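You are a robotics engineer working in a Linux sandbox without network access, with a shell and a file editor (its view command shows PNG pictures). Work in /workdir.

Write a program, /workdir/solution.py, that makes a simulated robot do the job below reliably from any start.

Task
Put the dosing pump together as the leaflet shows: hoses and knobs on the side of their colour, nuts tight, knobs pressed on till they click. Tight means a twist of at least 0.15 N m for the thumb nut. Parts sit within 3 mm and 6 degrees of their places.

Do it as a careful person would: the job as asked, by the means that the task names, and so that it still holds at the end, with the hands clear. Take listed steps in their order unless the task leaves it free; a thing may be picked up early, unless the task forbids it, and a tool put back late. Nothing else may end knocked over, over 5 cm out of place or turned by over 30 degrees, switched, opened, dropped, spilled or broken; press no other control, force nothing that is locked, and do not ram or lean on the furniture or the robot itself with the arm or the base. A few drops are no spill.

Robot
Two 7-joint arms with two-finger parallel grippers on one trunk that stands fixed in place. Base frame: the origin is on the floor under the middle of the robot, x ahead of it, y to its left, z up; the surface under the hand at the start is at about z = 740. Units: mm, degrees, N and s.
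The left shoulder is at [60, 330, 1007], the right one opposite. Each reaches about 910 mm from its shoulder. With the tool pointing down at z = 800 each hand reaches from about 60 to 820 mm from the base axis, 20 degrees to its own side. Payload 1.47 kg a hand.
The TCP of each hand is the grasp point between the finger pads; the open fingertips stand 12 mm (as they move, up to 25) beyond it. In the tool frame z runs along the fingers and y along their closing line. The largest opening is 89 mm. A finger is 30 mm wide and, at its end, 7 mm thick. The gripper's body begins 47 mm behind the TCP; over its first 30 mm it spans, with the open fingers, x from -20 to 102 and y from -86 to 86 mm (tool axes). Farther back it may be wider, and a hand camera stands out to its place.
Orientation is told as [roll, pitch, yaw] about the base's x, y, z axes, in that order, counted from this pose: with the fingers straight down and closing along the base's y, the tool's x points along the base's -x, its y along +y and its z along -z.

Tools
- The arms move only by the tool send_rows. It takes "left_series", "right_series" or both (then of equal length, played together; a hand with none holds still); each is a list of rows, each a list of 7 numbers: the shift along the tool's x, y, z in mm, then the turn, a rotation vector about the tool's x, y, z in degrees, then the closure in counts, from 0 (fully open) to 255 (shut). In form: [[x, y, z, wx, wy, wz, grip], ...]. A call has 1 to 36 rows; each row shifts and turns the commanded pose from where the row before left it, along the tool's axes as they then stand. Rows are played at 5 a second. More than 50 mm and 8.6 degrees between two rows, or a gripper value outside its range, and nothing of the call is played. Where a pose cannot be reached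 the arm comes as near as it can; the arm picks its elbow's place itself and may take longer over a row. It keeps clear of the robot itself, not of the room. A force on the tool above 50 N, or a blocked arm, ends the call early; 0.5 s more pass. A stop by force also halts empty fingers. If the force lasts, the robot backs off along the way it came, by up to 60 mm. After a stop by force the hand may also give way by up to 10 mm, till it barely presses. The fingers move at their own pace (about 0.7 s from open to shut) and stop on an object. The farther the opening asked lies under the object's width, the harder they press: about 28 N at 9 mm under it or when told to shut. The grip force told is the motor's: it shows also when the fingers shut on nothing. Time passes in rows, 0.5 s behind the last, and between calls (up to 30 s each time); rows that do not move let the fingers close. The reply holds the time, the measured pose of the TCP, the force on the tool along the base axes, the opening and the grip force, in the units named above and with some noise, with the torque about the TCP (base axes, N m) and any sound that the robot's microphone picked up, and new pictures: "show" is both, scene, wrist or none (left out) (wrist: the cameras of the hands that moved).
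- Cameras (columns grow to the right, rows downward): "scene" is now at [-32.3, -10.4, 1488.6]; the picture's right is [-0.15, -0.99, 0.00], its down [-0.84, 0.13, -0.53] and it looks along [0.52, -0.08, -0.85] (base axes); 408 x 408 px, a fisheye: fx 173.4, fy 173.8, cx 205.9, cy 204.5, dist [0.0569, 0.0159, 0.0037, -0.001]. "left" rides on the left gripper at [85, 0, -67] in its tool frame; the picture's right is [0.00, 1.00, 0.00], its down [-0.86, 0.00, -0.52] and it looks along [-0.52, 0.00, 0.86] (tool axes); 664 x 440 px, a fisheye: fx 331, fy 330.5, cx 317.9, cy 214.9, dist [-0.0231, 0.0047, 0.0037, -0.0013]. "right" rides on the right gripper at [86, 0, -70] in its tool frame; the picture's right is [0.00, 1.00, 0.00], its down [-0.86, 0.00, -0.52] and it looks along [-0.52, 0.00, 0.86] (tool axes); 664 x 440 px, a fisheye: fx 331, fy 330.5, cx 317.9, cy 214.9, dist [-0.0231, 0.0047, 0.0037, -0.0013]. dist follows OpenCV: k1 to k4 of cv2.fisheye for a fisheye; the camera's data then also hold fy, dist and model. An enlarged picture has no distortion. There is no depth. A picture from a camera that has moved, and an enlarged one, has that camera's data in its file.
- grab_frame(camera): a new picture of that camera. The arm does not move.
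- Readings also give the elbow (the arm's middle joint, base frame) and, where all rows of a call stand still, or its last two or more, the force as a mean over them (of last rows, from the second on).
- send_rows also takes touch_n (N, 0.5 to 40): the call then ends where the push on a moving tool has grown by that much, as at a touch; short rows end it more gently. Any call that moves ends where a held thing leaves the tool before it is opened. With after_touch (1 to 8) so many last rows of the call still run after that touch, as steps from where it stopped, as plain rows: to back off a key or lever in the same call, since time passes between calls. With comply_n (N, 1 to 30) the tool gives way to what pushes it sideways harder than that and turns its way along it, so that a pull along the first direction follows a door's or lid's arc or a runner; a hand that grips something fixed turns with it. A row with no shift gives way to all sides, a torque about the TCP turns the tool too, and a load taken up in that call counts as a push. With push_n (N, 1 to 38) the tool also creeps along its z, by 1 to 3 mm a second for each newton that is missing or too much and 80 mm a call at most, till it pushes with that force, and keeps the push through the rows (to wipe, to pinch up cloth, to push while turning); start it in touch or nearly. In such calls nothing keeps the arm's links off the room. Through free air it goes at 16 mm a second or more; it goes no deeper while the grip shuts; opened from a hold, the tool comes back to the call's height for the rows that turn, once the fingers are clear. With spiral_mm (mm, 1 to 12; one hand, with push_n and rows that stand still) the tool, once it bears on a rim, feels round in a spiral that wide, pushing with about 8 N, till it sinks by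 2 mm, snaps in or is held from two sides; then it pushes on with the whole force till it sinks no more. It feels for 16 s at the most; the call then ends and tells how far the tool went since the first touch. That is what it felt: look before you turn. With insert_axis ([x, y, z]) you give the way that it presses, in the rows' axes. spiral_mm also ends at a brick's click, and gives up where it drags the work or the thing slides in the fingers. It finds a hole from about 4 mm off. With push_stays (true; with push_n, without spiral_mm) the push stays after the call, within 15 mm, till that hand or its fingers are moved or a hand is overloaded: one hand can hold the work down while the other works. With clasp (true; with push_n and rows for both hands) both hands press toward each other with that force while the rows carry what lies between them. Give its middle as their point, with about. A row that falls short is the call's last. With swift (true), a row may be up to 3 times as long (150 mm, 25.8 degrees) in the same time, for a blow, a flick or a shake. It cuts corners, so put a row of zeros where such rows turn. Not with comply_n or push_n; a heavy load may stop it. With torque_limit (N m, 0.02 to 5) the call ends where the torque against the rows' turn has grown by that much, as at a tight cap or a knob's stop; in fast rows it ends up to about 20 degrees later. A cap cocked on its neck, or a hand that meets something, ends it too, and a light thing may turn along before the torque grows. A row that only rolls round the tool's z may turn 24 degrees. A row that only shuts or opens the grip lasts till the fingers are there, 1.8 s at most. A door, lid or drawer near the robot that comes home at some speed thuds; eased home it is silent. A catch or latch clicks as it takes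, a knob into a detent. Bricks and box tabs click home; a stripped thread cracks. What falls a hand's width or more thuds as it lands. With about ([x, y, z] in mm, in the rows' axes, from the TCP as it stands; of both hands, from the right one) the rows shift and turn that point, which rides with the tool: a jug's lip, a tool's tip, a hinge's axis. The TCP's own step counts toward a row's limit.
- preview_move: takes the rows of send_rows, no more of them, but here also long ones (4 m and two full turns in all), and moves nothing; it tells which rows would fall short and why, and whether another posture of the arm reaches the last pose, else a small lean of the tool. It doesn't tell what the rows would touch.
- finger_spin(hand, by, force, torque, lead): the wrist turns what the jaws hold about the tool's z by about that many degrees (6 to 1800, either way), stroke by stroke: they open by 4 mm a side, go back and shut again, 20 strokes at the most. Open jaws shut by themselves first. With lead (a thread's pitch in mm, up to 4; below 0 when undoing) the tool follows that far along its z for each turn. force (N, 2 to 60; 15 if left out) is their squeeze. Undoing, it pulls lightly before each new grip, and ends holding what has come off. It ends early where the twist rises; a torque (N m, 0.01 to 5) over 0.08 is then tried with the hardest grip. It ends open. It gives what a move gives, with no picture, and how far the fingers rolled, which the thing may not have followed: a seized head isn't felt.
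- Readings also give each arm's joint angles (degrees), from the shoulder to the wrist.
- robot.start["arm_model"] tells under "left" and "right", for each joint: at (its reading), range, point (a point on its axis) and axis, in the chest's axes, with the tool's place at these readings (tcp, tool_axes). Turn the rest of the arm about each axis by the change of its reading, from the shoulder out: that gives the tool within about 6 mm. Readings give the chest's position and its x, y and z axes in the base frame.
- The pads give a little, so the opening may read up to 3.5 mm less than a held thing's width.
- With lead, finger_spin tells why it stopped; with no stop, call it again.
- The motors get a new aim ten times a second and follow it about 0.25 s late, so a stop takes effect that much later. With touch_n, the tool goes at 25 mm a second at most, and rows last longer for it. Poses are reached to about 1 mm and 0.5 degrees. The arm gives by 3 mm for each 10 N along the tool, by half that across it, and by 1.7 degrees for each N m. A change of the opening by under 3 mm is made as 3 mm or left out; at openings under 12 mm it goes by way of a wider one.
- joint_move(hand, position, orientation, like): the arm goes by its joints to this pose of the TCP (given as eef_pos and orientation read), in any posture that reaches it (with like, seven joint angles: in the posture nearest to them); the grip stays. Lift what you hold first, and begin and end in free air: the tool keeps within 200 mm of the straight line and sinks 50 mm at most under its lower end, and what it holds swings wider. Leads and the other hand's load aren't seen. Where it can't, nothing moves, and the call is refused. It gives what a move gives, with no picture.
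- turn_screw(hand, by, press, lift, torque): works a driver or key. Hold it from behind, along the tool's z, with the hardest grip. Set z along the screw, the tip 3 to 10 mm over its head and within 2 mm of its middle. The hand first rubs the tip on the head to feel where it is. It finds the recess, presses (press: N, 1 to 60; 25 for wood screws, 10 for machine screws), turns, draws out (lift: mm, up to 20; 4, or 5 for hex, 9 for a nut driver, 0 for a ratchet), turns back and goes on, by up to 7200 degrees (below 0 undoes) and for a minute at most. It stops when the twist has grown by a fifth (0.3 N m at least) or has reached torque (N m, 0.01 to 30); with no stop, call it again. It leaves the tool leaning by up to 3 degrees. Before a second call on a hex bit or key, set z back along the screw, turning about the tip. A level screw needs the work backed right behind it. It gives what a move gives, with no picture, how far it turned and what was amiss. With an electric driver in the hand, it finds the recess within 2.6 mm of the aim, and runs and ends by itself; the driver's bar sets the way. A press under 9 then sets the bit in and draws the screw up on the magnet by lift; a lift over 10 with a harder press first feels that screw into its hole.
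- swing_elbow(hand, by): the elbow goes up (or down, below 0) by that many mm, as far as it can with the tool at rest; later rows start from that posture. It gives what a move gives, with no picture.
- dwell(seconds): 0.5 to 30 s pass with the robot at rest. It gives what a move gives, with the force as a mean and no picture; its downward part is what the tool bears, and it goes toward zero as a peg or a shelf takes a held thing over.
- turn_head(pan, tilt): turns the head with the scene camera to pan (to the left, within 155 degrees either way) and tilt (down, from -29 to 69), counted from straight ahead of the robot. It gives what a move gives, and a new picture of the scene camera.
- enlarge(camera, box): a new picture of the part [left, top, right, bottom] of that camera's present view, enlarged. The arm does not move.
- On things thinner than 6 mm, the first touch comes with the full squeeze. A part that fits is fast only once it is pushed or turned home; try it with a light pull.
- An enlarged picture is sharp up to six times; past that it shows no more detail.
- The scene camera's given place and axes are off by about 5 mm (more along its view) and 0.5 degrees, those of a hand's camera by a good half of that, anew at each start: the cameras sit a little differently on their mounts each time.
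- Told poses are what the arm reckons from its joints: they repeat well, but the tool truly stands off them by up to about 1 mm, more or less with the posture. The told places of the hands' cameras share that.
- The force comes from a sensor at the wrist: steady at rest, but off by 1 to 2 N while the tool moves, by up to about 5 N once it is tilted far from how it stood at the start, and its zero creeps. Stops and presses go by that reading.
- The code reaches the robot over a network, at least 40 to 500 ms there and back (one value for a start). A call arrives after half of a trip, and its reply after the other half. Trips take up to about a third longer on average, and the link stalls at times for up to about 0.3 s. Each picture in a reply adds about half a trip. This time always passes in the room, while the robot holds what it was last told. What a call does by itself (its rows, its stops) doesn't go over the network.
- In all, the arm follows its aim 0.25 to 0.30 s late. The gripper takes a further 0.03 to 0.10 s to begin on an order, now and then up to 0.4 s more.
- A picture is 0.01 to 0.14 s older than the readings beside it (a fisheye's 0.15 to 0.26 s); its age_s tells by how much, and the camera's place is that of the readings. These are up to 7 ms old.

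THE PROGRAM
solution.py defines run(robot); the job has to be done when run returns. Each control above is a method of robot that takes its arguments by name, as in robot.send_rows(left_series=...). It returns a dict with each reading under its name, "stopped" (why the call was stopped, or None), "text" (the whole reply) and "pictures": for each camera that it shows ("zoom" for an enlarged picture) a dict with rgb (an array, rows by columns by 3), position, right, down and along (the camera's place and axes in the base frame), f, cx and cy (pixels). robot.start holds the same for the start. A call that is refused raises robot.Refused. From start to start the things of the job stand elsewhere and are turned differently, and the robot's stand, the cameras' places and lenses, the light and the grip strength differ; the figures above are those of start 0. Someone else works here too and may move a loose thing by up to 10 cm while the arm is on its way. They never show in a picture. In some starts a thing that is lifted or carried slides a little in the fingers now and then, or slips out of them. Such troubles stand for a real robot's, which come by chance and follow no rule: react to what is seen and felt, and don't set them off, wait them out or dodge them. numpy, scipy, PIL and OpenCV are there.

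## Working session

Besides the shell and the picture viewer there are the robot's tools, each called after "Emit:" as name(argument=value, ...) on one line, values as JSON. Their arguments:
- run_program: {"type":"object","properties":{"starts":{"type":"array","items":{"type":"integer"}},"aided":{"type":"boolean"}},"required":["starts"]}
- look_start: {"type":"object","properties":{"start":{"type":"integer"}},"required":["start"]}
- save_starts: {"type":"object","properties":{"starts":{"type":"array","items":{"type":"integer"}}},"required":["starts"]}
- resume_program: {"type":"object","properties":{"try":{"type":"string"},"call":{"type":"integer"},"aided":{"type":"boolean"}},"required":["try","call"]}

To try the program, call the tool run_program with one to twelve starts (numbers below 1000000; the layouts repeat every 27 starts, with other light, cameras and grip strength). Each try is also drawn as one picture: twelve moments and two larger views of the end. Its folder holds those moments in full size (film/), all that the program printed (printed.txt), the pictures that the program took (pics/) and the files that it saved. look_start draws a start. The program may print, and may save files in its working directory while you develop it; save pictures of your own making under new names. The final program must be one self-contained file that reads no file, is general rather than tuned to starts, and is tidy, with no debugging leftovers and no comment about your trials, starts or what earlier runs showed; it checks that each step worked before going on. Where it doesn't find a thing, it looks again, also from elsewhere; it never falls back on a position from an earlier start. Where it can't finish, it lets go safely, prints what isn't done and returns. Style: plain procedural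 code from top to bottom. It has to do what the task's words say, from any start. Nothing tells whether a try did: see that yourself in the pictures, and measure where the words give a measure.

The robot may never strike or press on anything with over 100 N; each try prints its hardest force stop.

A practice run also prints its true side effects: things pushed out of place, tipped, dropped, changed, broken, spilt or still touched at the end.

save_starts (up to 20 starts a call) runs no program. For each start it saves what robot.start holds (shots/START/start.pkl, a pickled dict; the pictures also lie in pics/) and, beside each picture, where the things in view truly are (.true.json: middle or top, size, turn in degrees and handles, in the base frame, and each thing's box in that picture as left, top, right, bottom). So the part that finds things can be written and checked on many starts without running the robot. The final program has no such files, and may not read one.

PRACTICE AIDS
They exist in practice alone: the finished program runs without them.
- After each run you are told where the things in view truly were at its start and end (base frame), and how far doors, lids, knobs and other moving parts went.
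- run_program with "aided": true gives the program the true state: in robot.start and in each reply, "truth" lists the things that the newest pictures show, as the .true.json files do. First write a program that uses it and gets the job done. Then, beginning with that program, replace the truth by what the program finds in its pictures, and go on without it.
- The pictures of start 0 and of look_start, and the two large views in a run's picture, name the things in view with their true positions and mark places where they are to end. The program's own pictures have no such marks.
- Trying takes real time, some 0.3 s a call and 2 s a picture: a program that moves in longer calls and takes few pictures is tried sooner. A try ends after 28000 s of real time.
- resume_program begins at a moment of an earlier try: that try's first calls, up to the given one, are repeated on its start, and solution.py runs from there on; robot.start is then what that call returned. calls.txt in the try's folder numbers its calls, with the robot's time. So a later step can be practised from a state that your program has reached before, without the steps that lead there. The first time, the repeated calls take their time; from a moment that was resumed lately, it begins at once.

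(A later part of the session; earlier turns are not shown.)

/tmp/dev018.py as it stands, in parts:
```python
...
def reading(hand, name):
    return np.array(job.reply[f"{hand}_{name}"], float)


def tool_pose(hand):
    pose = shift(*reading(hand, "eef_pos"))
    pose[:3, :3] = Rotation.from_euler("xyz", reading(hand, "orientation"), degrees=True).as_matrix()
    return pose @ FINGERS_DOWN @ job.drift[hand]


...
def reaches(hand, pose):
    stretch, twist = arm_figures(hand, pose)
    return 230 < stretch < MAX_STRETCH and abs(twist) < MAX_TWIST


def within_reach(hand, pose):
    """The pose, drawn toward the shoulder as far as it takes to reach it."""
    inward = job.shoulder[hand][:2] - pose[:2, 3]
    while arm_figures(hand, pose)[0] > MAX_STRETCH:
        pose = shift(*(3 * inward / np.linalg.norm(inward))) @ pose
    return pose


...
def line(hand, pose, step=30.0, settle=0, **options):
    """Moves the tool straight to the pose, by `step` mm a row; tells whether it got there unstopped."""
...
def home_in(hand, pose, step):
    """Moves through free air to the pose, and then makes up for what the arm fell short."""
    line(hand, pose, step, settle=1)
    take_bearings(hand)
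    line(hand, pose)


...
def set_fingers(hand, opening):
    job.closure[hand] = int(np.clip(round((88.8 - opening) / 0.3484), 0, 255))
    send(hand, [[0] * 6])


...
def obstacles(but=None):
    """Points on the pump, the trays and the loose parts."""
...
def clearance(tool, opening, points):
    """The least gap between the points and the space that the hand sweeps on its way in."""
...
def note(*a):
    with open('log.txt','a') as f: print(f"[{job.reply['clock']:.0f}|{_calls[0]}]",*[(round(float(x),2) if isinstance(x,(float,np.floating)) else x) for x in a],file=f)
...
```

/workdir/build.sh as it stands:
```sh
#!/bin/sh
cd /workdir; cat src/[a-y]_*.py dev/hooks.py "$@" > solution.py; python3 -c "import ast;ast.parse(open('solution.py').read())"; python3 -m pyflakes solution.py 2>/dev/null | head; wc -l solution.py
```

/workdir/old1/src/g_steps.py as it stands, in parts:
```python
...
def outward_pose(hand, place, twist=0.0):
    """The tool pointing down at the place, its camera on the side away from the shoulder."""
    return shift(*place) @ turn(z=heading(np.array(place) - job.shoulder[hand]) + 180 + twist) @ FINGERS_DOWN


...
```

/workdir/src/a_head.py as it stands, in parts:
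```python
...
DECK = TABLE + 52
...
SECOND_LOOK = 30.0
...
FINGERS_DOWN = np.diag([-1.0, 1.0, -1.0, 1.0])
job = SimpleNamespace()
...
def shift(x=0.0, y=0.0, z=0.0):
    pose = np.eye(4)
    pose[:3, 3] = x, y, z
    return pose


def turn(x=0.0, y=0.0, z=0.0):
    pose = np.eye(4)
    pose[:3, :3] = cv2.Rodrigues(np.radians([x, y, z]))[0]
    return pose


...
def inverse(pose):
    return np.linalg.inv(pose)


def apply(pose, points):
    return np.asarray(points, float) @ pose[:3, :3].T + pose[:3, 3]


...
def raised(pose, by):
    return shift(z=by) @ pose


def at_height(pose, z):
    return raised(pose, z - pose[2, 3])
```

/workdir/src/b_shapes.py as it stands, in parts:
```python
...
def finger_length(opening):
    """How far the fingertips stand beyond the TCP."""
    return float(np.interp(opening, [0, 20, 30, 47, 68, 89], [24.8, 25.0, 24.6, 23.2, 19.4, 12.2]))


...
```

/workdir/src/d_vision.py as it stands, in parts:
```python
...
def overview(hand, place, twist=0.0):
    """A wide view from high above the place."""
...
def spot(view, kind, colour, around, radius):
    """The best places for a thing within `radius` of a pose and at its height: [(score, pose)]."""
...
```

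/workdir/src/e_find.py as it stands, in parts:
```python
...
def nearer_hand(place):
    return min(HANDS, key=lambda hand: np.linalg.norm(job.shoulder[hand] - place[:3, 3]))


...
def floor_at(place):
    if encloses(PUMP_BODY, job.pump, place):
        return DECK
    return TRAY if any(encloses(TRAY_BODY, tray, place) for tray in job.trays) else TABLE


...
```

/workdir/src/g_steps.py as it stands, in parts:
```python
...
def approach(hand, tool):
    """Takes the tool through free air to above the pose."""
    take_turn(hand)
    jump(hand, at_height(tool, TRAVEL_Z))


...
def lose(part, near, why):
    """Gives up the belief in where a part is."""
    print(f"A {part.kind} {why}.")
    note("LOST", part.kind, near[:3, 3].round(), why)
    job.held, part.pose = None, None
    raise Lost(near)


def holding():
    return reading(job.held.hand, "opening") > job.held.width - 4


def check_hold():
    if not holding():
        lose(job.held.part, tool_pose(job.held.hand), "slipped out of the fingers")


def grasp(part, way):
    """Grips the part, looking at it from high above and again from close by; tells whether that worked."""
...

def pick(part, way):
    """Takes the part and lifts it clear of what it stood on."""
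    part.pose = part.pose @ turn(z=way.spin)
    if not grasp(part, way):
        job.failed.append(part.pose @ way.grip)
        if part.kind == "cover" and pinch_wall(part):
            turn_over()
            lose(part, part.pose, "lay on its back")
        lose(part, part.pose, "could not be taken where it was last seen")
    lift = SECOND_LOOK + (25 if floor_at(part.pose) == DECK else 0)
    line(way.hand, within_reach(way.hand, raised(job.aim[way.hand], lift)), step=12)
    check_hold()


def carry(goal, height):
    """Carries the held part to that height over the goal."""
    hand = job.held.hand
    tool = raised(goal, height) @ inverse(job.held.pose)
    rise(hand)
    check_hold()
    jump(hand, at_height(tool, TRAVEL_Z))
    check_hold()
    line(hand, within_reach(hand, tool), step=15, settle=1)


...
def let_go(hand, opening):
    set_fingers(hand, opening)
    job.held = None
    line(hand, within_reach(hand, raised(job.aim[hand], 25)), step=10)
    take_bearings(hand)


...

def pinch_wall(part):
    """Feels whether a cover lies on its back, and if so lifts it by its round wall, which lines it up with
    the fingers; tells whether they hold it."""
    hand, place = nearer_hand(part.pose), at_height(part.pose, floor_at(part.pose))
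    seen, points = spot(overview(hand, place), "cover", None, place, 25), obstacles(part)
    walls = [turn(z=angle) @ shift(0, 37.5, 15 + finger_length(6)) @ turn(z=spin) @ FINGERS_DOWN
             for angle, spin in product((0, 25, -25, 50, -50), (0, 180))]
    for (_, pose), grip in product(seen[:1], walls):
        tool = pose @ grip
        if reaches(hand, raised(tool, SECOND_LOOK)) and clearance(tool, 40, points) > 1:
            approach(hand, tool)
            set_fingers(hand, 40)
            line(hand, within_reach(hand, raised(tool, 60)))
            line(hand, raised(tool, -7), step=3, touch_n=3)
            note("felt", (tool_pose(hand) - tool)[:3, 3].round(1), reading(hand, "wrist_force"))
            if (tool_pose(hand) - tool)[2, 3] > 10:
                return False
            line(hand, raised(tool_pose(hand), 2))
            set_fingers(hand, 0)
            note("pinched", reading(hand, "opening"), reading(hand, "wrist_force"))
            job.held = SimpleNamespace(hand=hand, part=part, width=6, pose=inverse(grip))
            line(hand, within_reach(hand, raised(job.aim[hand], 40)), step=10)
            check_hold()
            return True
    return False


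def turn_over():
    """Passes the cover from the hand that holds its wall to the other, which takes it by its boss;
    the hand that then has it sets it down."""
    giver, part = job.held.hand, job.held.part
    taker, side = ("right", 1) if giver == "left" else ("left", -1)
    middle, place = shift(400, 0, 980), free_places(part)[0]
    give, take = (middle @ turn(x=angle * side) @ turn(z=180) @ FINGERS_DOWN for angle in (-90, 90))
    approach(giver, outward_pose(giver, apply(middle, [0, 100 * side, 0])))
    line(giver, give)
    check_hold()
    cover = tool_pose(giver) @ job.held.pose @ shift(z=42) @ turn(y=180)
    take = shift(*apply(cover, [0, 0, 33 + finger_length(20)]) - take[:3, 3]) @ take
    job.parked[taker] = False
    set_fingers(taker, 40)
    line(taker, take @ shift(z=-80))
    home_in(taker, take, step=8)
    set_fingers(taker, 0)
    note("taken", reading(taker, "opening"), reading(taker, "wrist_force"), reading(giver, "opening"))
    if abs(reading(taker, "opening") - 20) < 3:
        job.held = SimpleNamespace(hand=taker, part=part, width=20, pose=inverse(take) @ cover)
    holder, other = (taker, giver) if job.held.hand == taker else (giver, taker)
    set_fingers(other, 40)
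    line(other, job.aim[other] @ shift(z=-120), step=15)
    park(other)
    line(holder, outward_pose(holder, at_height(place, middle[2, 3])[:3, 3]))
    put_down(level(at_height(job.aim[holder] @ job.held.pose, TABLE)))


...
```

Emit:
run_program(starts=[0,2,7,10,13,18,20,25], aided=true)

```text
start 0: the program ran to its end; ended at 504 s after 264 calls; force stops 0; side effects: none; picture: runs/039_start0/film.png
truly, at the start (base frame, mm): dosing pump middle [592.0, 54.0, 792.0], turned -157.0 degrees; pump rotor middle [527.0, 258.0, 756.0], turned -84.0 degrees; pump roller middle [500.0, 321.0, 753.0], turned -84.0 degrees; pump roller middle [550.0, 326.0, 753.0], turned -84.0 degrees; yellow pump hose middle [642.0, 285.0, 755.0], turned -84.0 degrees; pump cover middle [633.0, 399.0, 765.0], turned -84.0 degrees; pump rotor middle [515.0, -150.0, 756.0], turned -90.0 degrees; pump roller middle [495.0, -215.0, 753.0], turned -90.0 degrees; pump roller middle [545.0, -215.0, 753.0], turned -90.0 degrees; blue pump hose middle [632.0, -165.0, 755.0], turned -90.0 degrees; pump cover middle [635.0, -280.0, 765.0], turned -90.0 degrees; thumb nut middle [500.0, 371.0, 750.0], turned -84.0 degrees; yellow speed knob middle [530.0, 424.0, 753.0], turned -84.0 degrees; thumb nut middle [500.0, -265.0, 750.0], turned -90.0 degrees; blue speed knob middle [535.0, -315.0, 753.0], turned -90.0 degrees; brown rinse aid tray middle [580.0, -225.0, 746.0], turned -90.0 degrees
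truly, at the end (base frame, mm): dosing pump middle [592.0, 54.0, 792.0], turned -157.0 degrees; pump rotor middle [527.0, 258.0, 756.0], turned -84.0 degrees; pump roller middle [500.0, 321.0, 753.0], turned -84.0 degrees; pump roller middle [550.0, 326.0, 753.0], turned -84.0 degrees; yellow pump hose middle [642.0, 285.0, 755.0], turned -84.0 degrees; pump cover middle [551.0, -1.0, 813.0], turned -157.0 degrees; pump rotor middle [515.0, -150.0, 756.0], turned -90.0 degrees; pump roller middle [495.0, -215.0, 753.0], turned -90.0 degrees; pump roller middle [545.0, -215.0, 753.0], turned -90.0 degrees; blue pump hose middle [632.0, -165.0, 755.0], turned -90.0 degrees; pump cover middle [661.0, 45.0, 813.0], turned -157.0 degrees; thumb nut middle [500.0, 371.0, 750.0], turned -84.0 degrees; yellow speed knob middle [530.0, 424.0, 753.0], turned -84.0 degrees; thumb nut middle [500.0, -265.0, 750.0], turned -90.0 degrees; blue speed knob middle [535.0, -315.0, 753.0], turned -90.0 degrees; spray rose middle [540.0, -555.0, 754.0], turned -90.0 degrees
A cover lay on its back.
DONE
A cover slipped out of the fingers.
A cover lay on its back.
DONE

start 2: the program ran to its end; ended at 451 s after 243 calls; force stops 0; side effects: none; picture: runs/039_start2/film.png
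truly, at the start (base frame, mm): dosing pump middle [596.0, -93.0, 792.0], turned -10.0 degrees; pump rotor middle [578.0, 116.0, 756.0], turned -85.0 degrees; pump roller middle [553.0, 179.0, 753.0], turned -85.0 degrees; pump roller middle [603.0, 183.0, 753.0], turned -85.0 degrees; yellow pump hose middle [694.0, 141.0, 755.0], turned -85.0 degrees; pump cover middle [687.0, 255.0, 765.0], turned -85.0 degrees; pump rotor middle [565.0, -300.0, 756.0], turned -90.0 degrees; pump roller middle [545.0, -365.0, 753.0], turned -90.0 degrees; pump roller middle [595.0, -365.0, 753.0], turned -90.0 degrees; blue pump hose middle [682.0, -315.0, 755.0], turned -90.0 degrees; pump cover middle [685.0, -430.0, 765.0], turned -90.0 degrees; thumb nut middle [554.0, 229.0, 750.0], turned -85.0 degrees; yellow speed knob middle [584.0, 282.0, 753.0], turned -85.0 degrees; thumb nut middle [550.0, -415.0, 750.0], turned -90.0 degrees; blue speed knob middle [585.0, -465.0, 753.0], turned -90.0 degrees; brown detergent tray middle [637.0, 196.0, 746.0], turned -85.0 degrees
truly, at the end (base frame, mm): dosing pump middle [596.0, -93.0, 792.0], turned -10.0 degrees; pump rotor middle [578.0, 116.0, 756.0], turned -85.0 degrees; pump roller middle [553.0, 179.0, 753.0], turned -85.0 degrees; pump roller middle [603.0, 183.0, 753.0], turned -85.0 degrees; yellow pump hose middle [694.0, 141.0, 755.0], turned -85.0 degrees; pump cover middle [544.0, -48.0, 813.0], turned -10.0 degrees; pump rotor middle [565.0, -300.0, 756.0], turned -90.0 degrees; pump roller middle [545.0, -365.0, 753.0], turned -90.0 degrees; pump roller middle [595.0, -365.0, 753.0], turned -90.0 degrees; blue pump hose middle [682.0, -315.0, 755.0], turned -90.0 degrees; pump cover middle [661.0, -68.0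, 813.0], turned -11.0 degrees; thumb nut middle [554.0, 229.0, 750.0], turned -85.0 degrees; yellow speed knob middle [584.0, 282.0, 753.0], turned -85.0 degrees; thumb nut middle [550.0, -415.0, 750.0], turned -90.0 degrees; blue speed knob middle [585.0, -465.0, 753.0], turned -90.0 degrees; spray rose middle [590.0, -705.0, 754.0], turned -90.0 degrees
A cover lay on its back.
DONE
A cover lay on its back.
DONE

start 7: the program ran to its end; ended at 465 s after 216 calls; force stops 0; side effects: none; picture: runs/039_start7/film.png
truly, at the start (base frame, mm): dosing pump middle [664.0, -85.0, 792.0], turned 102.0 degrees; pump rotor middle [615.0, 120.0, 756.0], turned -90.0 degrees; pump roller middle [595.0, 185.0, 753.0], turned -90.0 degrees; pump roller middle [645.0, 185.0, 753.0], turned -90.0 degrees; yellow pump hose middle [732.0, 135.0, 755.0], turned -90.0 degrees; pump cover middle [735.0, 250.0, 765.0], turned -90.0 degrees; pump rotor middle [615.0, -315.0, 756.0], turned -85.0 degrees; pump roller middle [601.0, -382.0, 753.0], turned -85.0 degrees; pump roller middle [651.0, -377.0, 753.0], turned -85.0 degrees; blue pump hose middle [733.0, -320.0, 755.0], turned -85.0 degrees; pump cover middle [746.0, -434.0, 765.0], turned -85.0 degrees; thumb nut middle [600.0, 235.0, 750.0], turned -90.0 degrees; yellow speed knob middle [635.0, 285.0, 753.0], turned -90.0 degrees; thumb nut middle [610.0, -431.0, 750.0], turned -85.0 degrees; blue speed knob middle [649.0, -478.0, 753.0], turned -85.0 degrees
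truly, at the end (base frame, mm): dosing pump middle [633.0, -87.0, 792.0], turned 103.0 degrees; pump rotor middle [615.0, 120.0, 756.0], turned -90.0 degrees; pump roller middle [595.0, 185.0, 753.0], turned -90.0 degrees; pump roller middle [645.0, 185.0, 753.0], turned -90.0 degrees; yellow pump hose middle [732.0, 135.0, 755.0], turned -90.0 degrees; pump cover middle [359.0, 69.0, 761.0], turned 33.0 degrees; pump rotor middle [615.0, -315.0, 756.0], turned -85.0 degrees; pump roller middle [601.0, -382.0, 753.0], turned -85.0 degrees; pump roller middle [651.0, -377.0, 753.0], turned -85.0 degrees; blue pump hose middle [733.0, -320.0, 755.0], turned -85.0 degrees; pump cover middle [613.0, -152.0, 813.0], turned 101.0 degrees; thumb nut middle [600.0, 235.0, 750.0], turned -90.0 degrees; yellow speed knob middle [635.0, 285.0, 753.0], turned -90.0 degrees; thumb nut middle [610.0, -431.0, 750.0], turned -85.0 degrees; blue speed knob middle [649.0, -478.0, 753.0], turned -85.0 degrees; spray rose middle [640.0, -705.0, 754.0], turned -90.0 degrees
A cover slipped out of the fingers.
A cover lay on its back.
DONE
A cover slipped out of the fingers.
FAILED [[  0.79658786   0.59725455  -0.0934601  400.23406878]
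 [  0.59947308  -0.76049541   0.24955714  -9.92273085]
 [  0.07797316  -0.254821    -0.96383943 973.77574408]
 [  0.           0.           0.           1.        ]]

start 10: the program ran to its end; ended at 427 s after 244 calls; force stops 0; side effects: none; picture: runs/039_start10/film.png
truly, at the start (base frame, mm): dosing pump middle [571.0, -88.0, 792.0], turned -180.0 degrees; pump rotor middle [570.0, 120.0, 756.0], turned -90.0 degrees; pump roller middle [551.0, 186.0, 753.0], turned -90.0 degrees; pump roller middle [601.0, 185.0, 753.0], turned -90.0 degrees; yellow pump hose middle [688.0, 135.0, 755.0], turned -90.0 degrees; pump cover middle [691.0, 250.0, 765.0], turned -90.0 degrees; pump rotor middle [565.0, -300.0, 756.0], turned -90.0 degrees; pump roller middle [545.0, -365.0, 753.0], turned -90.0 degrees; pump roller middle [595.0, -365.0, 753.0], turned -90.0 degrees; blue pump hose middle [682.0, -315.0, 755.0], turned -90.0 degrees; pump cover middle [685.0, -430.0, 765.0], turned -90.0 degrees; thumb nut middle [556.0, 236.0, 750.0], turned -90.0 degrees; yellow speed knob middle [591.0, 285.0, 753.0], turned -90.0 degrees; thumb nut middle [550.0, -415.0, 750.0], turned -90.0 degrees; blue speed knob middle [585.0, -465.0, 753.0], turned -90.0 degrees; brown rinse aid tray middle [630.0, -375.0, 746.0], turned -90.0 degrees
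truly, at the end (base frame, mm): dosing pump middle [571.0, -88.0, 792.0], turned -180.0 degrees; pump rotor middle [570.0, 120.0, 756.0], turned -90.0 degrees; pump roller middle [551.0, 186.0, 753.0], turned -90.0 degrees; pump roller middle [601.0, 185.0, 753.0], turned -90.0 degrees; yellow pump hose middle [688.0, 135.0, 755.0], turned -90.0 degrees; pump cover middle [511.0, -123.0, 813.0], turned -180.0 degrees; pump rotor middle [565.0, -300.0, 756.0], turned -90.0 degrees; pump roller middle [545.0, -365.0, 753.0], turned -90.0 degrees; pump roller middle [595.0, -365.0, 753.0], turned -90.0 degrees; blue pump hose middle [682.0, -315.0, 755.0], turned -90.0 degrees; pump cover middle [631.0, -124.0, 813.0], turned 179.0 degrees; thumb nut middle [556.0, 236.0, 750.0], turned -90.0 degrees; yellow speed knob middle [591.0, 285.0, 753.0], turned -90.0 degrees; thumb nut middle [550.0, -415.0, 750.0], turned -90.0 degrees; blue speed knob middle [585.0, -465.0, 753.0], turned -90.0 degrees; spray rose middle [590.0, -705.0, 754.0], turned -90.0 degrees
A cover lay on its back.
DONE
A cover lay on its back.
DONE

start 13: the program ran to its end; ended at 471 s after 283 calls; force stops 0; side effects: none; picture: runs/039_start13/film.png
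truly, at the start (base frame, mm): dosing pump middle [561.0, -56.0, 792.0], turned 166.0 degrees; pump rotor middle [515.0, 170.0, 756.0], turned -90.0 degrees; pump roller middle [495.0, 235.0, 753.0], turned -90.0 degrees; pump roller middle [545.0, 235.0, 753.0], turned -90.0 degrees; yellow pump hose middle [632.0, 185.0, 755.0], turned -90.0 degrees; pump cover middle [635.0, 300.0, 765.0], turned -90.0 degrees; pump rotor middle [524.0, -246.0, 756.0], turned -96.0 degrees; pump roller middle [497.0, -308.0, 753.0], turned -96.0 degrees; pump roller middle [547.0, -313.0, 753.0], turned -96.0 degrees; blue pump hose middle [639.0, -273.0, 755.0], turned -96.0 degrees; pump cover middle [630.0, -388.0, 765.0], turned -96.0 degrees; thumb nut middle [500.0, 285.0, 750.0], turned -90.0 degrees; yellow speed knob middle [535.0, 335.0, 753.0], turned -90.0 degrees; thumb nut middle [497.0, -358.0, 750.0], turned -96.0 degrees; blue speed knob middle [527.0, -412.0, 753.0], turned -96.0 degrees; brown detergent tray middle [580.0, 245.0, 746.0], turned -90.0 degrees
truly, at the end (base frame, mm): dosing pump middle [561.0, -56.0, 792.0], turned 166.0 degrees; pump rotor middle [515.0, 170.0, 756.0], turned -90.0 degrees; pump roller middle [495.0, 235.0, 753.0], turned -90.0 degrees; pump roller middle [545.0, 235.0, 753.0], turned -90.0 degrees; yellow pump hose middle [632.0, 185.0, 755.0], turned -90.0 degrees; pump cover middle [494.0, -77.0, 813.0], turned 166.0 degrees; pump rotor middle [524.0, -246.0, 756.0], turned -96.0 degrees; pump roller middle [497.0, -308.0, 753.0], turned -96.0 degrees; pump roller middle [547.0, -313.0, 753.0], turned -96.0 degrees; blue pump hose middle [639.0, -273.0, 755.0], turned -96.0 degrees; pump cover middle [611.0, -104.0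, 813.0], turned 165.0 degrees; thumb nut middle [500.0, 285.0, 750.0], turned -90.0 degrees; yellow speed knob middle [535.0, 335.0, 753.0], turned -90.0 degrees; thumb nut middle [497.0, -358.0, 750.0], turned -96.0 degrees; blue speed knob middle [527.0, -412.0, 753.0], turned -96.0 degrees; spray rose middle [540.0, -655.0, 754.0], turned -90.0 degrees
A cover lay on its back.
DONE
A cover could not be taken where it was last seen.
A cover lay on its back.
DONE

start 18: the program ran to its end; ended at 501 s after 279 calls; force stops 0; side effects: none; picture: runs/039_start18/film.png
truly, at the start (base frame, mm): dosing pump middle [697.0, -44.0, 792.0], turned -103.0 degrees; pump rotor middle [611.0, 188.0, 756.0], turned -98.0 degrees; pump roller middle [600.0, 256.0, 753.0], turned -98.0 degrees; pump roller middle [649.0, 249.0, 753.0], turned -98.0 degrees; yellow pump hose middle [729.0, 188.0, 755.0], turned -98.0 degrees; pump cover middle [747.0, 301.0, 765.0], turned -98.0 degrees; pump rotor middle [615.0, -250.0, 756.0], turned -90.0 degrees; pump roller middle [595.0, -315.0, 753.0], turned -90.0 degrees; pump roller middle [645.0, -315.0, 753.0], turned -90.0 degrees; blue pump hose middle [732.0, -265.0, 755.0], turned -90.0 degrees; pump cover middle [735.0, -380.0, 765.0], turned -90.0 degrees; thumb nut middle [611.0, 304.0, 750.0], turned -98.0 degrees; yellow speed knob middle [653.0, 349.0, 753.0], turned -98.0 degrees; thumb nut middle [600.0, -365.0, 750.0], turned -90.0 degrees; blue speed knob middle [635.0, -415.0, 753.0], turned -90.0 degrees; brown detergent tray middle [685.0, 254.0, 746.0], turned -98.0 degrees
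truly, at the end (base frame, mm): dosing pump middle [641.0, -27.0, 792.0], turned -104.0 degrees; pump rotor middle [611.0, 188.0, 756.0], turned -98.0 degrees; pump roller middle [600.0, 256.0, 753.0], turned -98.0 degrees; pump roller middle [649.0, 249.0, 753.0], turned -98.0 degrees; yellow pump hose middle [729.0, 188.0, 755.0], turned -98.0 degrees; pump cover middle [689.0, 22.0, 813.0], turned -104.0 degrees; pump rotor middle [615.0, -250.0, 756.0], turned -90.0 degrees; pump roller middle [595.0, -315.0, 753.0], turned -90.0 degrees; pump roller middle [645.0, -315.0, 753.0], turned -90.0 degrees; blue pump hose middle [732.0, -265.0, 755.0], turned -90.0 degrees; pump cover middle [659.0, -94.0, 813.0], turned -103.0 degrees; thumb nut middle [611.0, 304.0, 750.0], turned -98.0 degrees; yellow speed knob middle [653.0, 349.0, 753.0], turned -98.0 degrees; thumb nut middle [600.0, -365.0, 750.0], turned -90.0 degrees; blue speed knob middle [635.0, -415.0, 753.0], turned -90.0 degrees; spray rose middle [640.0, -655.0, 754.0], turned -90.0 degrees
A cover lay on its back.
DONE
A cover slipped out of the fingers.
A cover lay on its back.
DONE

start 20: the program ran to its end; ended at 570 s after 268 calls; force stops 0; side effects: none; picture: runs/039_start20/film.png
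truly, at the start (base frame, mm): dosing pump middle [510.0, -88.0, 792.0], turned -82.0 degrees; pump rotor middle [519.0, 126.0, 756.0], turned -92.0 degrees; pump roller middle [501.0, 192.0, 753.0], turned -92.0 degrees; pump roller middle [551.0, 191.0, 753.0], turned -92.0 degrees; yellow pump hose middle [637.0, 138.0, 755.0], turned -92.0 degrees; pump cover middle [643.0, 253.0, 765.0], turned -92.0 degrees; pump rotor middle [510.0, -309.0, 756.0], turned -85.0 degrees; pump roller middle [496.0, -375.0, 753.0], turned -85.0 degrees; pump roller middle [546.0, -371.0, 753.0], turned -85.0 degrees; blue pump hose middle [628.0, -312.0, 755.0], turned -85.0 degrees; pump cover middle [642.0, -427.0, 765.0], turned -85.0 degrees; thumb nut middle [508.0, 242.0, 750.0], turned -92.0 degrees; yellow speed knob middle [544.0, 291.0, 753.0], turned -92.0 degrees; thumb nut middle [506.0, -425.0, 750.0], turned -85.0 degrees; blue speed knob middle [546.0, -471.0, 753.0], turned -85.0 degrees; brown rinse aid tray middle [582.0, -377.0, 746.0], turned -85.0 degrees
truly, at the end (base frame, mm): dosing pump middle [510.0, -88.0, 792.0], turned -82.0 degrees; pump rotor middle [519.0, 126.0, 756.0], turned -92.0 degrees; pump roller middle [501.0, 192.0, 753.0], turned -92.0 degrees; pump roller middle [551.0, 191.0, 753.0], turned -92.0 degrees; yellow pump hose middle [637.0, 138.0, 755.0], turned -92.0 degrees; pump cover middle [536.0, -25.0, 813.0], turned -83.0 degrees; pump rotor middle [510.0, -309.0, 756.0], turned -85.0 degrees; pump roller middle [496.0, -375.0, 753.0], turned -85.0 degrees; pump roller middle [546.0, -370.0, 753.0], turned -85.0 degrees; blue pump hose middle [628.0, -312.0, 755.0], turned -85.0 degrees; pump cover middle [553.0, -143.0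, 813.0], turned -83.0 degrees; thumb nut middle [508.0, 242.0, 750.0], turned -92.0 degrees; yellow speed knob middle [544.0, 291.0, 753.0], turned -92.0 degrees; thumb nut middle [506.0, -425.0, 750.0], turned -85.0 degrees; blue speed knob middle [546.0, -471.0, 753.0], turned -85.0 degrees; brown rinse aid tray middle [582.0, -377.0, 746.0], turned -85.0 degrees
A cover slipped out of the fingers.
A cover lay on its back.
DONE
A cover lay on its back.
DONE

start 25: the program ran to its end; ended at 479 s after 255 calls; force stops 0; side effects: none; picture: runs/039_start25/film.png
truly, at the start (base frame, mm): dosing pump middle [669.0, 69.0, 792.0], turned 31.0 degrees; pump rotor middle [665.0, 270.0, 756.0], turned -90.0 degrees; pump roller middle [645.0, 335.0, 753.0], turned -90.0 degrees; pump roller middle [695.0, 335.0, 753.0], turned -90.0 degrees; yellow pump hose middle [782.0, 285.0, 755.0], turned -90.0 degrees; pump cover middle [785.0, 400.0, 765.0], turned -90.0 degrees; pump rotor middle [670.0, -155.0, 756.0], turned -93.0 degrees; pump roller middle [646.0, -219.0, 753.0], turned -93.0 degrees; pump roller middle [696.0, -222.0, 753.0], turned -93.0 degrees; blue pump hose middle [786.0, -177.0, 755.0], turned -93.0 degrees; pump cover middle [782.0, -292.0, 765.0], turned -93.0 degrees; thumb nut middle [650.0, 385.0, 750.0], turned -90.0 degrees; yellow speed knob middle [685.0, 435.0, 753.0], turned -90.0 degrees; thumb nut middle [648.0, -269.0, 750.0], turned -93.0 degrees; blue speed knob middle [680.0, -321.0, 753.0], turned -93.0 degrees; new cartridge middle [685.0, -710.0, 764.0], turned -90.0 degrees
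truly, at the end (base frame, mm): dosing pump middle [584.0, 35.0, 792.0], turned 31.0 degrees; pump rotor middle [665.0, 270.0, 756.0], turned -90.0 degrees; pump roller middle [645.0, 335.0, 753.0], turned -90.0 degrees; pump roller middle [695.0, 335.0, 753.0], turned -90.0 degrees; yellow pump hose middle [782.0, 285.0, 755.0], turned -90.0 degrees; pump cover middle [619.0, 95.0, 813.0], turned 30.0 degrees; pump rotor middle [670.0, -155.0, 756.0], turned -93.0 degrees; pump roller middle [646.0, -219.0, 753.0], turned -93.0 degrees; pump roller middle [696.0, -222.0, 753.0], turned -93.0 degrees; blue pump hose middle [786.0, -177.0, 755.0], turned -93.0 degrees; pump cover middle [514.0, 35.0, 813.0], turned 32.0 degrees; thumb nut middle [650.0, 385.0, 750.0], turned -90.0 degrees; yellow speed knob middle [685.0, 435.0, 753.0], turned -90.0 degrees; thumb nut middle [648.0, -269.0, 750.0], turned -93.0 degrees; blue speed knob middle [680.0, -321.0, 753.0], turned -93.0 degrees; spray rose middle [690.0, -555.0, 754.0], turned -90.0 degrees
A cover lay on its back.
DONE
A cover lay on its back.
DONE
```

```bash
cd /workdir; cp old5/final_037.py solution.py; for d in runs/039*; do echo $d; sed -n '/found roller/,$p' $d/log.txt | grep "LAID\|NOW\|felt\|pinched\|taken\|LOST\|FAIL\|DONE\|>\|REFUSED\|put down\|loose cover 5.* 0\.[0-6]" | cut -c1-170; done
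```

```text
runs/039_start0
[146|74] LAID 74 [([393.0, 189.0, 761.0], -45.0, 155)]
[154|80] loose cover 5 [-1.78  0.09  0.  ] [0. 0. 4.] 0.31
[172|87] felt [ 0.6 -0.2 -3.9] [0.  0.2 0.9]
[174|89] pinched 9.7 [0.4 2.2 8.1]
[194|98] taken 20.0 [-2.7 -6.4 -2. ] 6.4
[213|105] put down [ 0.2  0.2 -2. ]
[216|107] LOST cover [360.  -0. 740.] lay on its back
[221|111] NOW 111 [([358.0, 5.0, 761.0], 52.0, 0)]
[267|140] DONE
[275|144] loose cover 5 [1.19 0.5  0.  ] [ 0.   0.  -4.2] 0.91
[331|172] LAID 172 [([387.0, -97.0, 761.0], -15.0, 180)]
[344|179] loose cover 5 [ 3.67 -0.29  0.  ] [ 0.   0.  -5.9] 0.26
[363|187] felt [ 0.8 -0.5 -6.9] [-0.2  0.  -0.1]
[365|189] pinched 0.0 [-0.1  0.3 -0.4]
[367|190] LOST cover [ 384. -129.  815.] slipped out of the fingers
[373|194] NOW 194 [([292.0, -96.0, 761.0], -21.0, 180)]
[384|201] loose cover 5 [3.72 2.34 0.  ] [0.  0.  0.7] 0.2
[404|209] felt [ 0.9 -0.2  0. ] [0.  0.2 0.8]
[406|211] pinched 6.0 [-0.2 -0.1  0.2]
[426|220] taken 20.0 [-5.3 -0.9  1.6] 6.0
[447|227] put down [ 0.2  0.4 -2.4]
[450|229] LOST cover [360.   0. 740.] lay on its back
[455|233] NOW 233 [([364.0, 4.0, 761.0], -42.0, 0)]
[466|240] loose cover 5 [0.18 0.47 0.  ] [ 0.   0.  -1.9] 0.95
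[498|262] DONE
runs/039_start10
[83|46] loose cover 5 [2.03 0.08 0.  ] [0.  0.  0.1] 0.85
[134|74] LAID 74 [([473.0, 108.0, 761.0], 40.0, 180)]
[143|81] loose cover 5 [-1.01  1.29  0.  ] [0. 0. 0.] 0.28
[162|89] felt [ 0.3 -0.4 -1.8] [0.6 0.  1.2]
[164|91] pinched 8.8 [-1.1  1.5  8.1]
[182|100] taken 20.0 [ 2.5 -9.8 -0.7] 6.0
[200|107] put down [ 0.7 -0.4 -1.1]
[202|109] LOST cover [420. 130. 740.] lay on its back
[209|114] NOW 114 [([418.0, 135.0, 761.0], 64.0, 0)]
[250|143] DONE
[259|148] loose cover 5 [-0.14  0.37  0.  ] [ 0.   0.  -0.2] 0.91
[312|176] LAID 176 [([458.0, -275.0, 761.0], 165.0, 180)]
[320|182] loose cover 5 [-0.89  1.28  0.  ] [0.  0.  0.9] 0.07
[336|189] felt [ 0.3  0.7 -2.5] [0.1 0.2 0.2]
[338|191] pinched 9.9 [-1.8 -0.7  5. ]
[358|200] taken 20.0 [ 3.  12.8 -1.1] 6.0
[376|207] put down [ 0.6 -0.3 -2.6]
[378|209] LOST cover [420. 130. 740.] lay on its back
[383|213] NOW 213 [([421.0, 133.0, 761.0], -22.0, 0)]
[394|220] loose cover 5 [ 0.5  -0.15  0.  ] [ 0.   0.  -2.4] 0.94
[422|242] DONE
runs/039_start13
[131|74] LAID 74 [([430.0, 319.0, 761.0], 176.0, 180)]
[138|80] loose cover 5 [ 3.25 -3.03  0.  ] [ 0.  0. -4.] 0.21
[152|87] felt [ 0.5 -0.   0.6] [ 0.1 -0.1  0.7]
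[154|89] pinched 6.0 [0.2 0.1 0.2]
[172|98] taken 20.0 [-1.2  0.6  1.1] 6.0
[192|105] put down [-0.1 -0.6 -2.5]
[195|107] LOST cover [360.  -0. 740.] lay on its back
[199|111] NOW 111 [([364.0, -3.0, 761.0], -126.0, 0)]
[234|139] DONE
[242|144] loose cover 5 [-0.16  0.64  0.  ] [0.  0.  0.1] 0.9
[293|172] LAID 172 [([423.0, -213.0, 761.0], -59.0, 180)]
[300|178] loose cover 5 [-0.28 -0.32  0.  ] [0.  0.  0.8] 0.4
[313|185] felt [ 0.4  0.1 12. ] [-0.5  0.   0.8]
[313|185] LOST cover [ 430. -209.  740.] could not be taken where it was last seen
[319|189] NOW 189 [([353.0, -202.0, 761.0], -52.0, 155)]
[367|219] loose cover 5 [-0.77  1.68  0.  ] [ 0.   0.  -0.3] 0.3
[383|227] felt [ 0.9  0.4 -1.5] [-0.2 -0.4  0.6]
[385|229] pinched 8.5 [-1.3  1.   8.2]
[402|238] taken 20.0 [-2.6  7.9 -1. ] 7.2
[419|245] put down [ 0.3 -0.5  3.4]
[422|247] LOST cover [360.  -0. 740.] lay on its back
[428|252] NOW 252 [([365.0, 2.0, 761.0], 8.0, 0)]
[466|281] DONE
runs/039_start18
[114|62] loose cover 5 [0.99 0.43 0.  ] [ 0.   0.  -0.1] 0.91
[167|90] LAID 90 [([521.0, 284.0, 761.0], 54.0, 155)]
[175|96] loose cover 5 [-1.93  0.27  0.  ] [0.  0.  5.9] 0.35
[190|103] felt [-0.1  0.1 -2.7] [0.  0.5 0.8]
[192|105] pinched 10.1 [-1.   1.1  5.8]
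[211|114] taken 19.9 [  1.4 -10.4  -0.3] 6.3
[230|121] put down [-0.1 -1.1 -3. ]
[232|123] LOST cover [420.  -0. 740.] lay on its back
[237|127] NOW 127 [([417.0, 2.0, 761.0], 40.0, 0)]
[245|133] loose cover 5 [-0.18 -1.3   0.  ] [0.  0.  0.3] 0.93
[276|155] DONE
[286|160] loose cover 5 [ 0.61 -0.76  0.  ] [0.  0.  2.1] 0.91
[340|188] LAID 188 [([515.0, -211.0, 761.0], 106.0, 180)]
[352|195] loose cover 5 [ 0.3  -2.64  0.  ] [0.  0.  6.1] 0.22
[371|203] felt [ 0.4  0.4 -2.8] [-0.5 -0.1  0.4]
[373|205] pinched 0.0 [-0.3 -0.2 -0.3]
[375|206] LOST cover [ 546. -197.  819.] slipped out of the fingers
[381|210] NOW 210 [([486.0, -148.0, 761.0], 111.0, 180)]
[392|217] loose cover 5 [-1.4  -0.69  0.  ] [0.  0.  0.3] 0.42
[411|225] felt [ 0.2 -0.  -0.4] [-0.3  0.  -0.2]
[413|227] pinched 8.8 [-1.3 -0.2  3.5]
[432|236] taken 19.9 [ 2.1 15.3  0.2] 6.1
[450|243] put down [ 0.6 -0.1 -2.3]
[453|245] LOST cover [420.   0. 740.] lay on its back
[458|249] NOW 249 [([422.0, 5.0, 761.0], -69.0, 0)]
[496|277] DONE
runs/039_start2
[90|46] loose cover 5 [2.1  0.15 0.  ] [0.  0.  0.1] 0.86
[143|74] LAID 74 [([470.0, 119.0, 761.0], 7.0, 155)]
[155|81] loose cover 5 [-0.11 -1.66  0.  ] [ 0.   0.  -3.6] 0.31
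[174|89] felt [ 0.1 -0.  -3.3] [ 0.4 -0.4  0.9]
[177|91] pinched 9.7 [0.  1.3 6.2]
[196|100] taken 19.9 [ 0.1 -9.4  0.3] 6.1
[215|107] put down [ 0.7  0.4 -2.5]
[218|109] LOST cover [420. 130. 740.] lay on its back
[226|114] NOW 114 [([415.0, 134.0, 761.0], 42.0, 0)]
[269|143] DONE
[333|176] LAID 176 [([445.0, -305.0, 761.0], -1.0, 180)]
[342|182] loose cover 5 [ 2.28 -0.47  0.  ] [ 0.   0.  -2.4] 0.23
[357|189] felt [-0.6 -0.6 -0.1] [ 0.1 -0.7  1. ]
[360|191] pinched 6.3 [ 0.2 -0.3  0.3]
[380|200] taken 19.9 [1.4 0.8 1. ] 6.3
[399|207] put down [ 0.3 -0.  -2.1]
[401|209] LOST cover [420. 130. 740.] lay on its back
[406|213] NOW 213 [([422.0, 136.0, 761.0], -28.0, 0)]
[414|219] loose cover 5 [-0.99  0.32  0.  ] [0.  0.  1.9] 0.91
[445|241] DONE
runs/039_start20
[164|74] LAID 74 [([426.0, 115.0, 761.0], -3.0, 180)]
[177|81] loose cover 5 [3.22 3.01 0.  ] [ 0.   0.  -3.7] 0.32
[197|89] felt [ 0.2  0.3 -6.7] [0.  0.  0.3]
[200|91] pinched 0.0 [ 0.  -0.1  0.3]
[202|92] LOST cover [427.  85. 816.] slipped out of the fingers
[208|96] NOW 96 [([392.0, 160.0, 761.0], -7.0, 180)]
[222|103] loose cover 5 [-0.21  0.34  0.  ] [ 0.  0. -7.] 0.38
[243|111] felt [ 0.5 -0.7  1. ] [ 0.  -0.2  0. ]
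[246|113] pinched 9.6 [-1.   1.   4.2]
[269|122] taken 20.4 [  2.6 -15.   -0.3] 6.8
[289|129] put down [ 0.8  0.2 -1.7]
[292|131] LOST cover [360. 130. 740.] lay on its back
[300|136] NOW 136 [([356.0, 135.0, 761.0], 60.0, 0)]
[346|159]    > send_rows ['the right tool went since the first touch: [-0.8, -1.5, -9.8]', 'stopped in row 5 (right hand): it sank and bears again, or is held from two si
[354|166] DONE
[430|199] LAID 199 [([629.0, -430.0, 765.0], -118.0, 180)]
[440|205] loose cover 5 [-1.27 -0.92  0.  ] [0.  0.  1.5] 0.41
[459|212] felt [-0.3 -0.1 -2.4] [-0.3  0.1  0.2]
[462|214] pinched 7.2 [ 1.5 -1.3  8.5]
[484|223] taken 20.0 [-2.3 14.2 -5. ] 6.4
[504|230] put down [ 0.8  0.3 -1.1]
[507|232] LOST cover [360. 130. 740.] lay on its back
[512|236] NOW 236 [([363.0, 132.0, 761.0], -23.0, 0)]
[525|243] loose cover 5 [ 0.4  -1.09  0.  ] [ 0.   0.  -3.4] 0.87
[557|259]    > send_rows ['the right tool went since the first touch: [-0.7, -1.5, -9.7]', 'stopped in row 5 (right hand): it sank and bears again, or is held from two si
[564|266] DONE
runs/039_start25
[122|62] loose cover 5 [0.95 0.56 0.  ] [ 0.   0.  -3.2] 0.9
[177|90] LAID 90 [([604.0, 224.0, 761.0], 85.0, 180)]
[186|96] loose cover 5 [0.21 2.3  0.  ] [ 0.   0.  -5.5] 0.37
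[203|103] felt [ 0.5  0.3 -0. ] [-0.2  0.2  0.5]
[205|105] pinched 6.4 [ 0.2  0.1 -0.2]
[226|114] taken 19.6 [ 0.7 -3.6 -2. ] 6.0
[245|121] put down [ 0.4  0.1 -3.6]
[247|123] LOST cover [420. 130. 740.] lay on its back
[255|128] NOW 128 [([416.0, 131.0, 761.0], 44.0, 0)]
[295|156] DONE
[360|188] LAID 188 [([548.0, -274.0, 761.0], -93.0, 180)]
[368|194] loose cover 5 [-2.44  0.49  0.  ] [ 0.   0.  -2.8] 0.36
[385|201] felt [ 0.4 -0.4 -0.1] [ 0.1 -0.3  1.2]
[388|203] pinched 6.4 [ 0.4  0.  -0.1]
[408|212] taken 20.0 [-0.1 -0.1 -0.7] 6.4
[426|219] put down [ 0.4  0.1 -2.7]
[429|221] LOST cover [420. 130. 740.] lay on its back
[434|225] NOW 225 [([423.0, 136.0, 761.0], -27.0, 0)]
[473|253] DONE
runs/039_start7
[193|90] LAID 90 [([522.0, 206.0, 761.0], 137.0, 180)]
[207|97] loose cover 5 [-2.34 -0.6   0.  ] [ 0.   0.  -2.7] 0.43
[229|105] felt [ 0.9  0.1 -0.4] [0.1 0.1 0. ]
[232|107] pinched 9.5 [-1.1 -0.2  3.7]
[244|112]    > send_rows ['heard: thud', 'stopped in row 1 (left hand): the held thing left the tool; the commanded pose is now the measured one']
[254|116] taken 0.0 [-0.6  1.2 -0.9] 0.0
[264|120] LOST cover [420.   1. 979.] slipped out of the fingers
[268|123] NOW 123 [([401.0, -33.0, 761.0], 14.0, 155)]
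[280|130] loose cover 5 [ 2.78 -1.81  0.  ] [ 0.   0.  -7.2] 0.35
[297|137] felt [-0.2  0.2 -3.2] [ 0.1  0.8 -0.7]
[300|139] pinched 9.9 [-1.6  1.1  4.5]
[320|148] taken 20.1 [ 0.1 10.4 -0.4] 6.1
[340|155] put down [ 0.2  0.1 -2.8]
[344|157] LOST cover [420.   0. 740.] lay on its back
[352|162] NOW 162 [([426.0, 4.0, 761.0], -51.0, 0)]
[363|168] loose cover 5 [ 0.31 -1.19  0.  ] [ 0.  0. -1.] 0.9
[400|184]    > send_rows ['the right tool went since the first touch: [-0.3, 1.6, -8.6]', 'stopped in row 5 (right hand): it sank and bears again, or is held from two sid
[407|191] DONE
[419|196] loose cover 5 [1.36 2.33 0.  ] [0.  0.  0.1] 0.93
[462|215]    > send_rows ['heard: thud', 'stopped in row 11 (right hand): the held thing left the tool; the commanded pose is now the measured one']
[462|215] LOST cover [400. -10. 974.] slipped out of the fingers
[462|215] FAILED [[  0.79658786   0.59725455  -0.0934601  400.23406878]
```

```bash
cd /workdir; python - <<'E'
p='src/g_steps.py'
s=open(p).read()
old=s[s.index('def pinch_wall(part):'):s.index('def turn_over():')]
new='''def pinch_wall(part):
    """Feels whether a cover lies on its back, and if so takes it by its round wall, which lines it up with
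    the fingers; tells whether they hold it."""
    hand, place = nearer_hand(part.pose), at_height(part.pose, floor_at(part.pose))
    seen, points = spot(overview(hand, place), "cover", None, place, 25), obstacles(part)
    walls = [turn(z=angle) @ shift(0, 37.5, 15 + finger_length(6)) @ turn(z=spin) @ FINGERS_DOWN
             for angle, spin in product((0, 25, -25, 50, -50), (0, 180))]
    options = [(pose @ grip, grip) for (_, pose), grip in product(seen[:1], walls)
               if reaches(hand, raised(pose @ grip, SECOND_LOOK)) and clearance(pose @ grip, 40, points) > 1]
    for tool, grip in options[:1]:
        approach(hand, tool)
        set_fingers(hand, 40)
        line(hand, within_reach(hand, raised(tool, 60)))
        line(hand, raised(tool, -7), step=3, touch_n=3)
        note("felt", (tool_pose(hand) - tool)[:3, 3].round(1), reading(hand, "wrist_force"))
        if (tool_pose(hand) - tool)[2, 3] < 10:
            line(hand, raised(tool_pose(hand), 2))
            set_fingers(hand, 0)
            note("pinched", reading(hand, "opening"), reading(hand, "wrist_force"))
            job.held = SimpleNamespace(hand=hand, part=part, width=6, pose=inverse(grip))
            if not holding():
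                let_go(hand, 40)
    return job.held is not None


'''
s=s.replace(old,new)
s=s.replace('''    line(taker, take @ shift(z=-80))
    home_in(taker, take, step=8)
''','''    line(taker, take @ shift(z=-80))
    home_in(taker, take @ shift(z=-22), step=15)
    line(taker, take, step=3, touch_n=4)
''')
old=s[s.index('def pick(part, way):'):s.index('def carry(goal, height):')]
new='''def lift():
    """Lifts the held part clear of what it stood on."""
    hand = job.held.hand
    height = SECOND_LOOK + (25 if floor_at(job.held.part.pose) == DECK else 0)
    line(hand, within_reach(hand, raised(job.aim[hand], height)), step=12)
    check_hold()


def pick(part, way):
    """Takes the part up. A cover that turns out to lie on its back is turned over instead."""
    part.pose = part.pose @ turn(z=way.spin)
    if not grasp(part, way):
        job.failed.append(part.pose @ way.grip)
        if part.kind == "cover" and pinch_wall(part):
            turn_over()
            lose(part, part.pose, "lay on its back")
        lose(part, part.pose, "could not be taken where it was last seen")
    lift()


'''
s=s.replace(old,new)
s=s.replace('''    approach(giver, outward_pose(giver, apply(middle, [0, 100 * side, 0])))
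''','''    lift()
    approach(giver, outward_pose(giver, apply(middle, [0, 100 * side, 0])))
''')
open(p,'w').write(s)
E
sed -n '/^def turn_over/,/^def set_aside/p' src/g_steps.py; ./build.sh
```

```text
def turn_over():
    """Passes the cover from the hand that holds its wall to the other, which takes it by its boss;
    the hand that then has it sets it down."""
    giver, part = job.held.hand, job.held.part
    taker, side = ("right", 1) if giver == "left" else ("left", -1)
    middle, place = shift(400, 0, 980), free_places(part)[0]
    give, take = (middle @ turn(x=angle * side) @ turn(z=180) @ FINGERS_DOWN for angle in (-90, 90))
    lift()
    approach(giver, outward_pose(giver, apply(middle, [0, 100 * side, 0])))
    line(giver, give)
    check_hold()
    cover = tool_pose(giver) @ job.held.pose @ shift(z=42) @ turn(y=180)
    take = shift(*apply(cover, [0, 0, 33 + finger_length(20)]) - take[:3, 3]) @ take
    job.parked[taker] = False
    set_fingers(taker, 40)
    line(taker, take @ shift(z=-80))
    home_in(taker, take @ shift(z=-22), step=15)
    line(taker, take, step=3, touch_n=4)
    set_fingers(taker, 0)
    note("taken", reading(taker, "opening"), reading(taker, "wrist_force"), reading(giver, "opening"))
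    if abs(reading(taker, "opening") - 20) < 3:
        job.held = SimpleNamespace(hand=taker, part=part, width=20, pose=inverse(take) @ cover)
    holder, other = (taker, giver) if job.held.hand == taker else (giver, taker)
    set_fingers(other, 40)
    line(other, job.aim[other] @ shift(z=-120), step=15)
    park(other)
    line(holder, outward_pose(holder, at_height(place, middle[2, 3])[:3, 3]))
    put_down(level(at_height(job.aim[holder] @ job.held.pose, TABLE)))


def set_aside(move):
1453 solution.py
```

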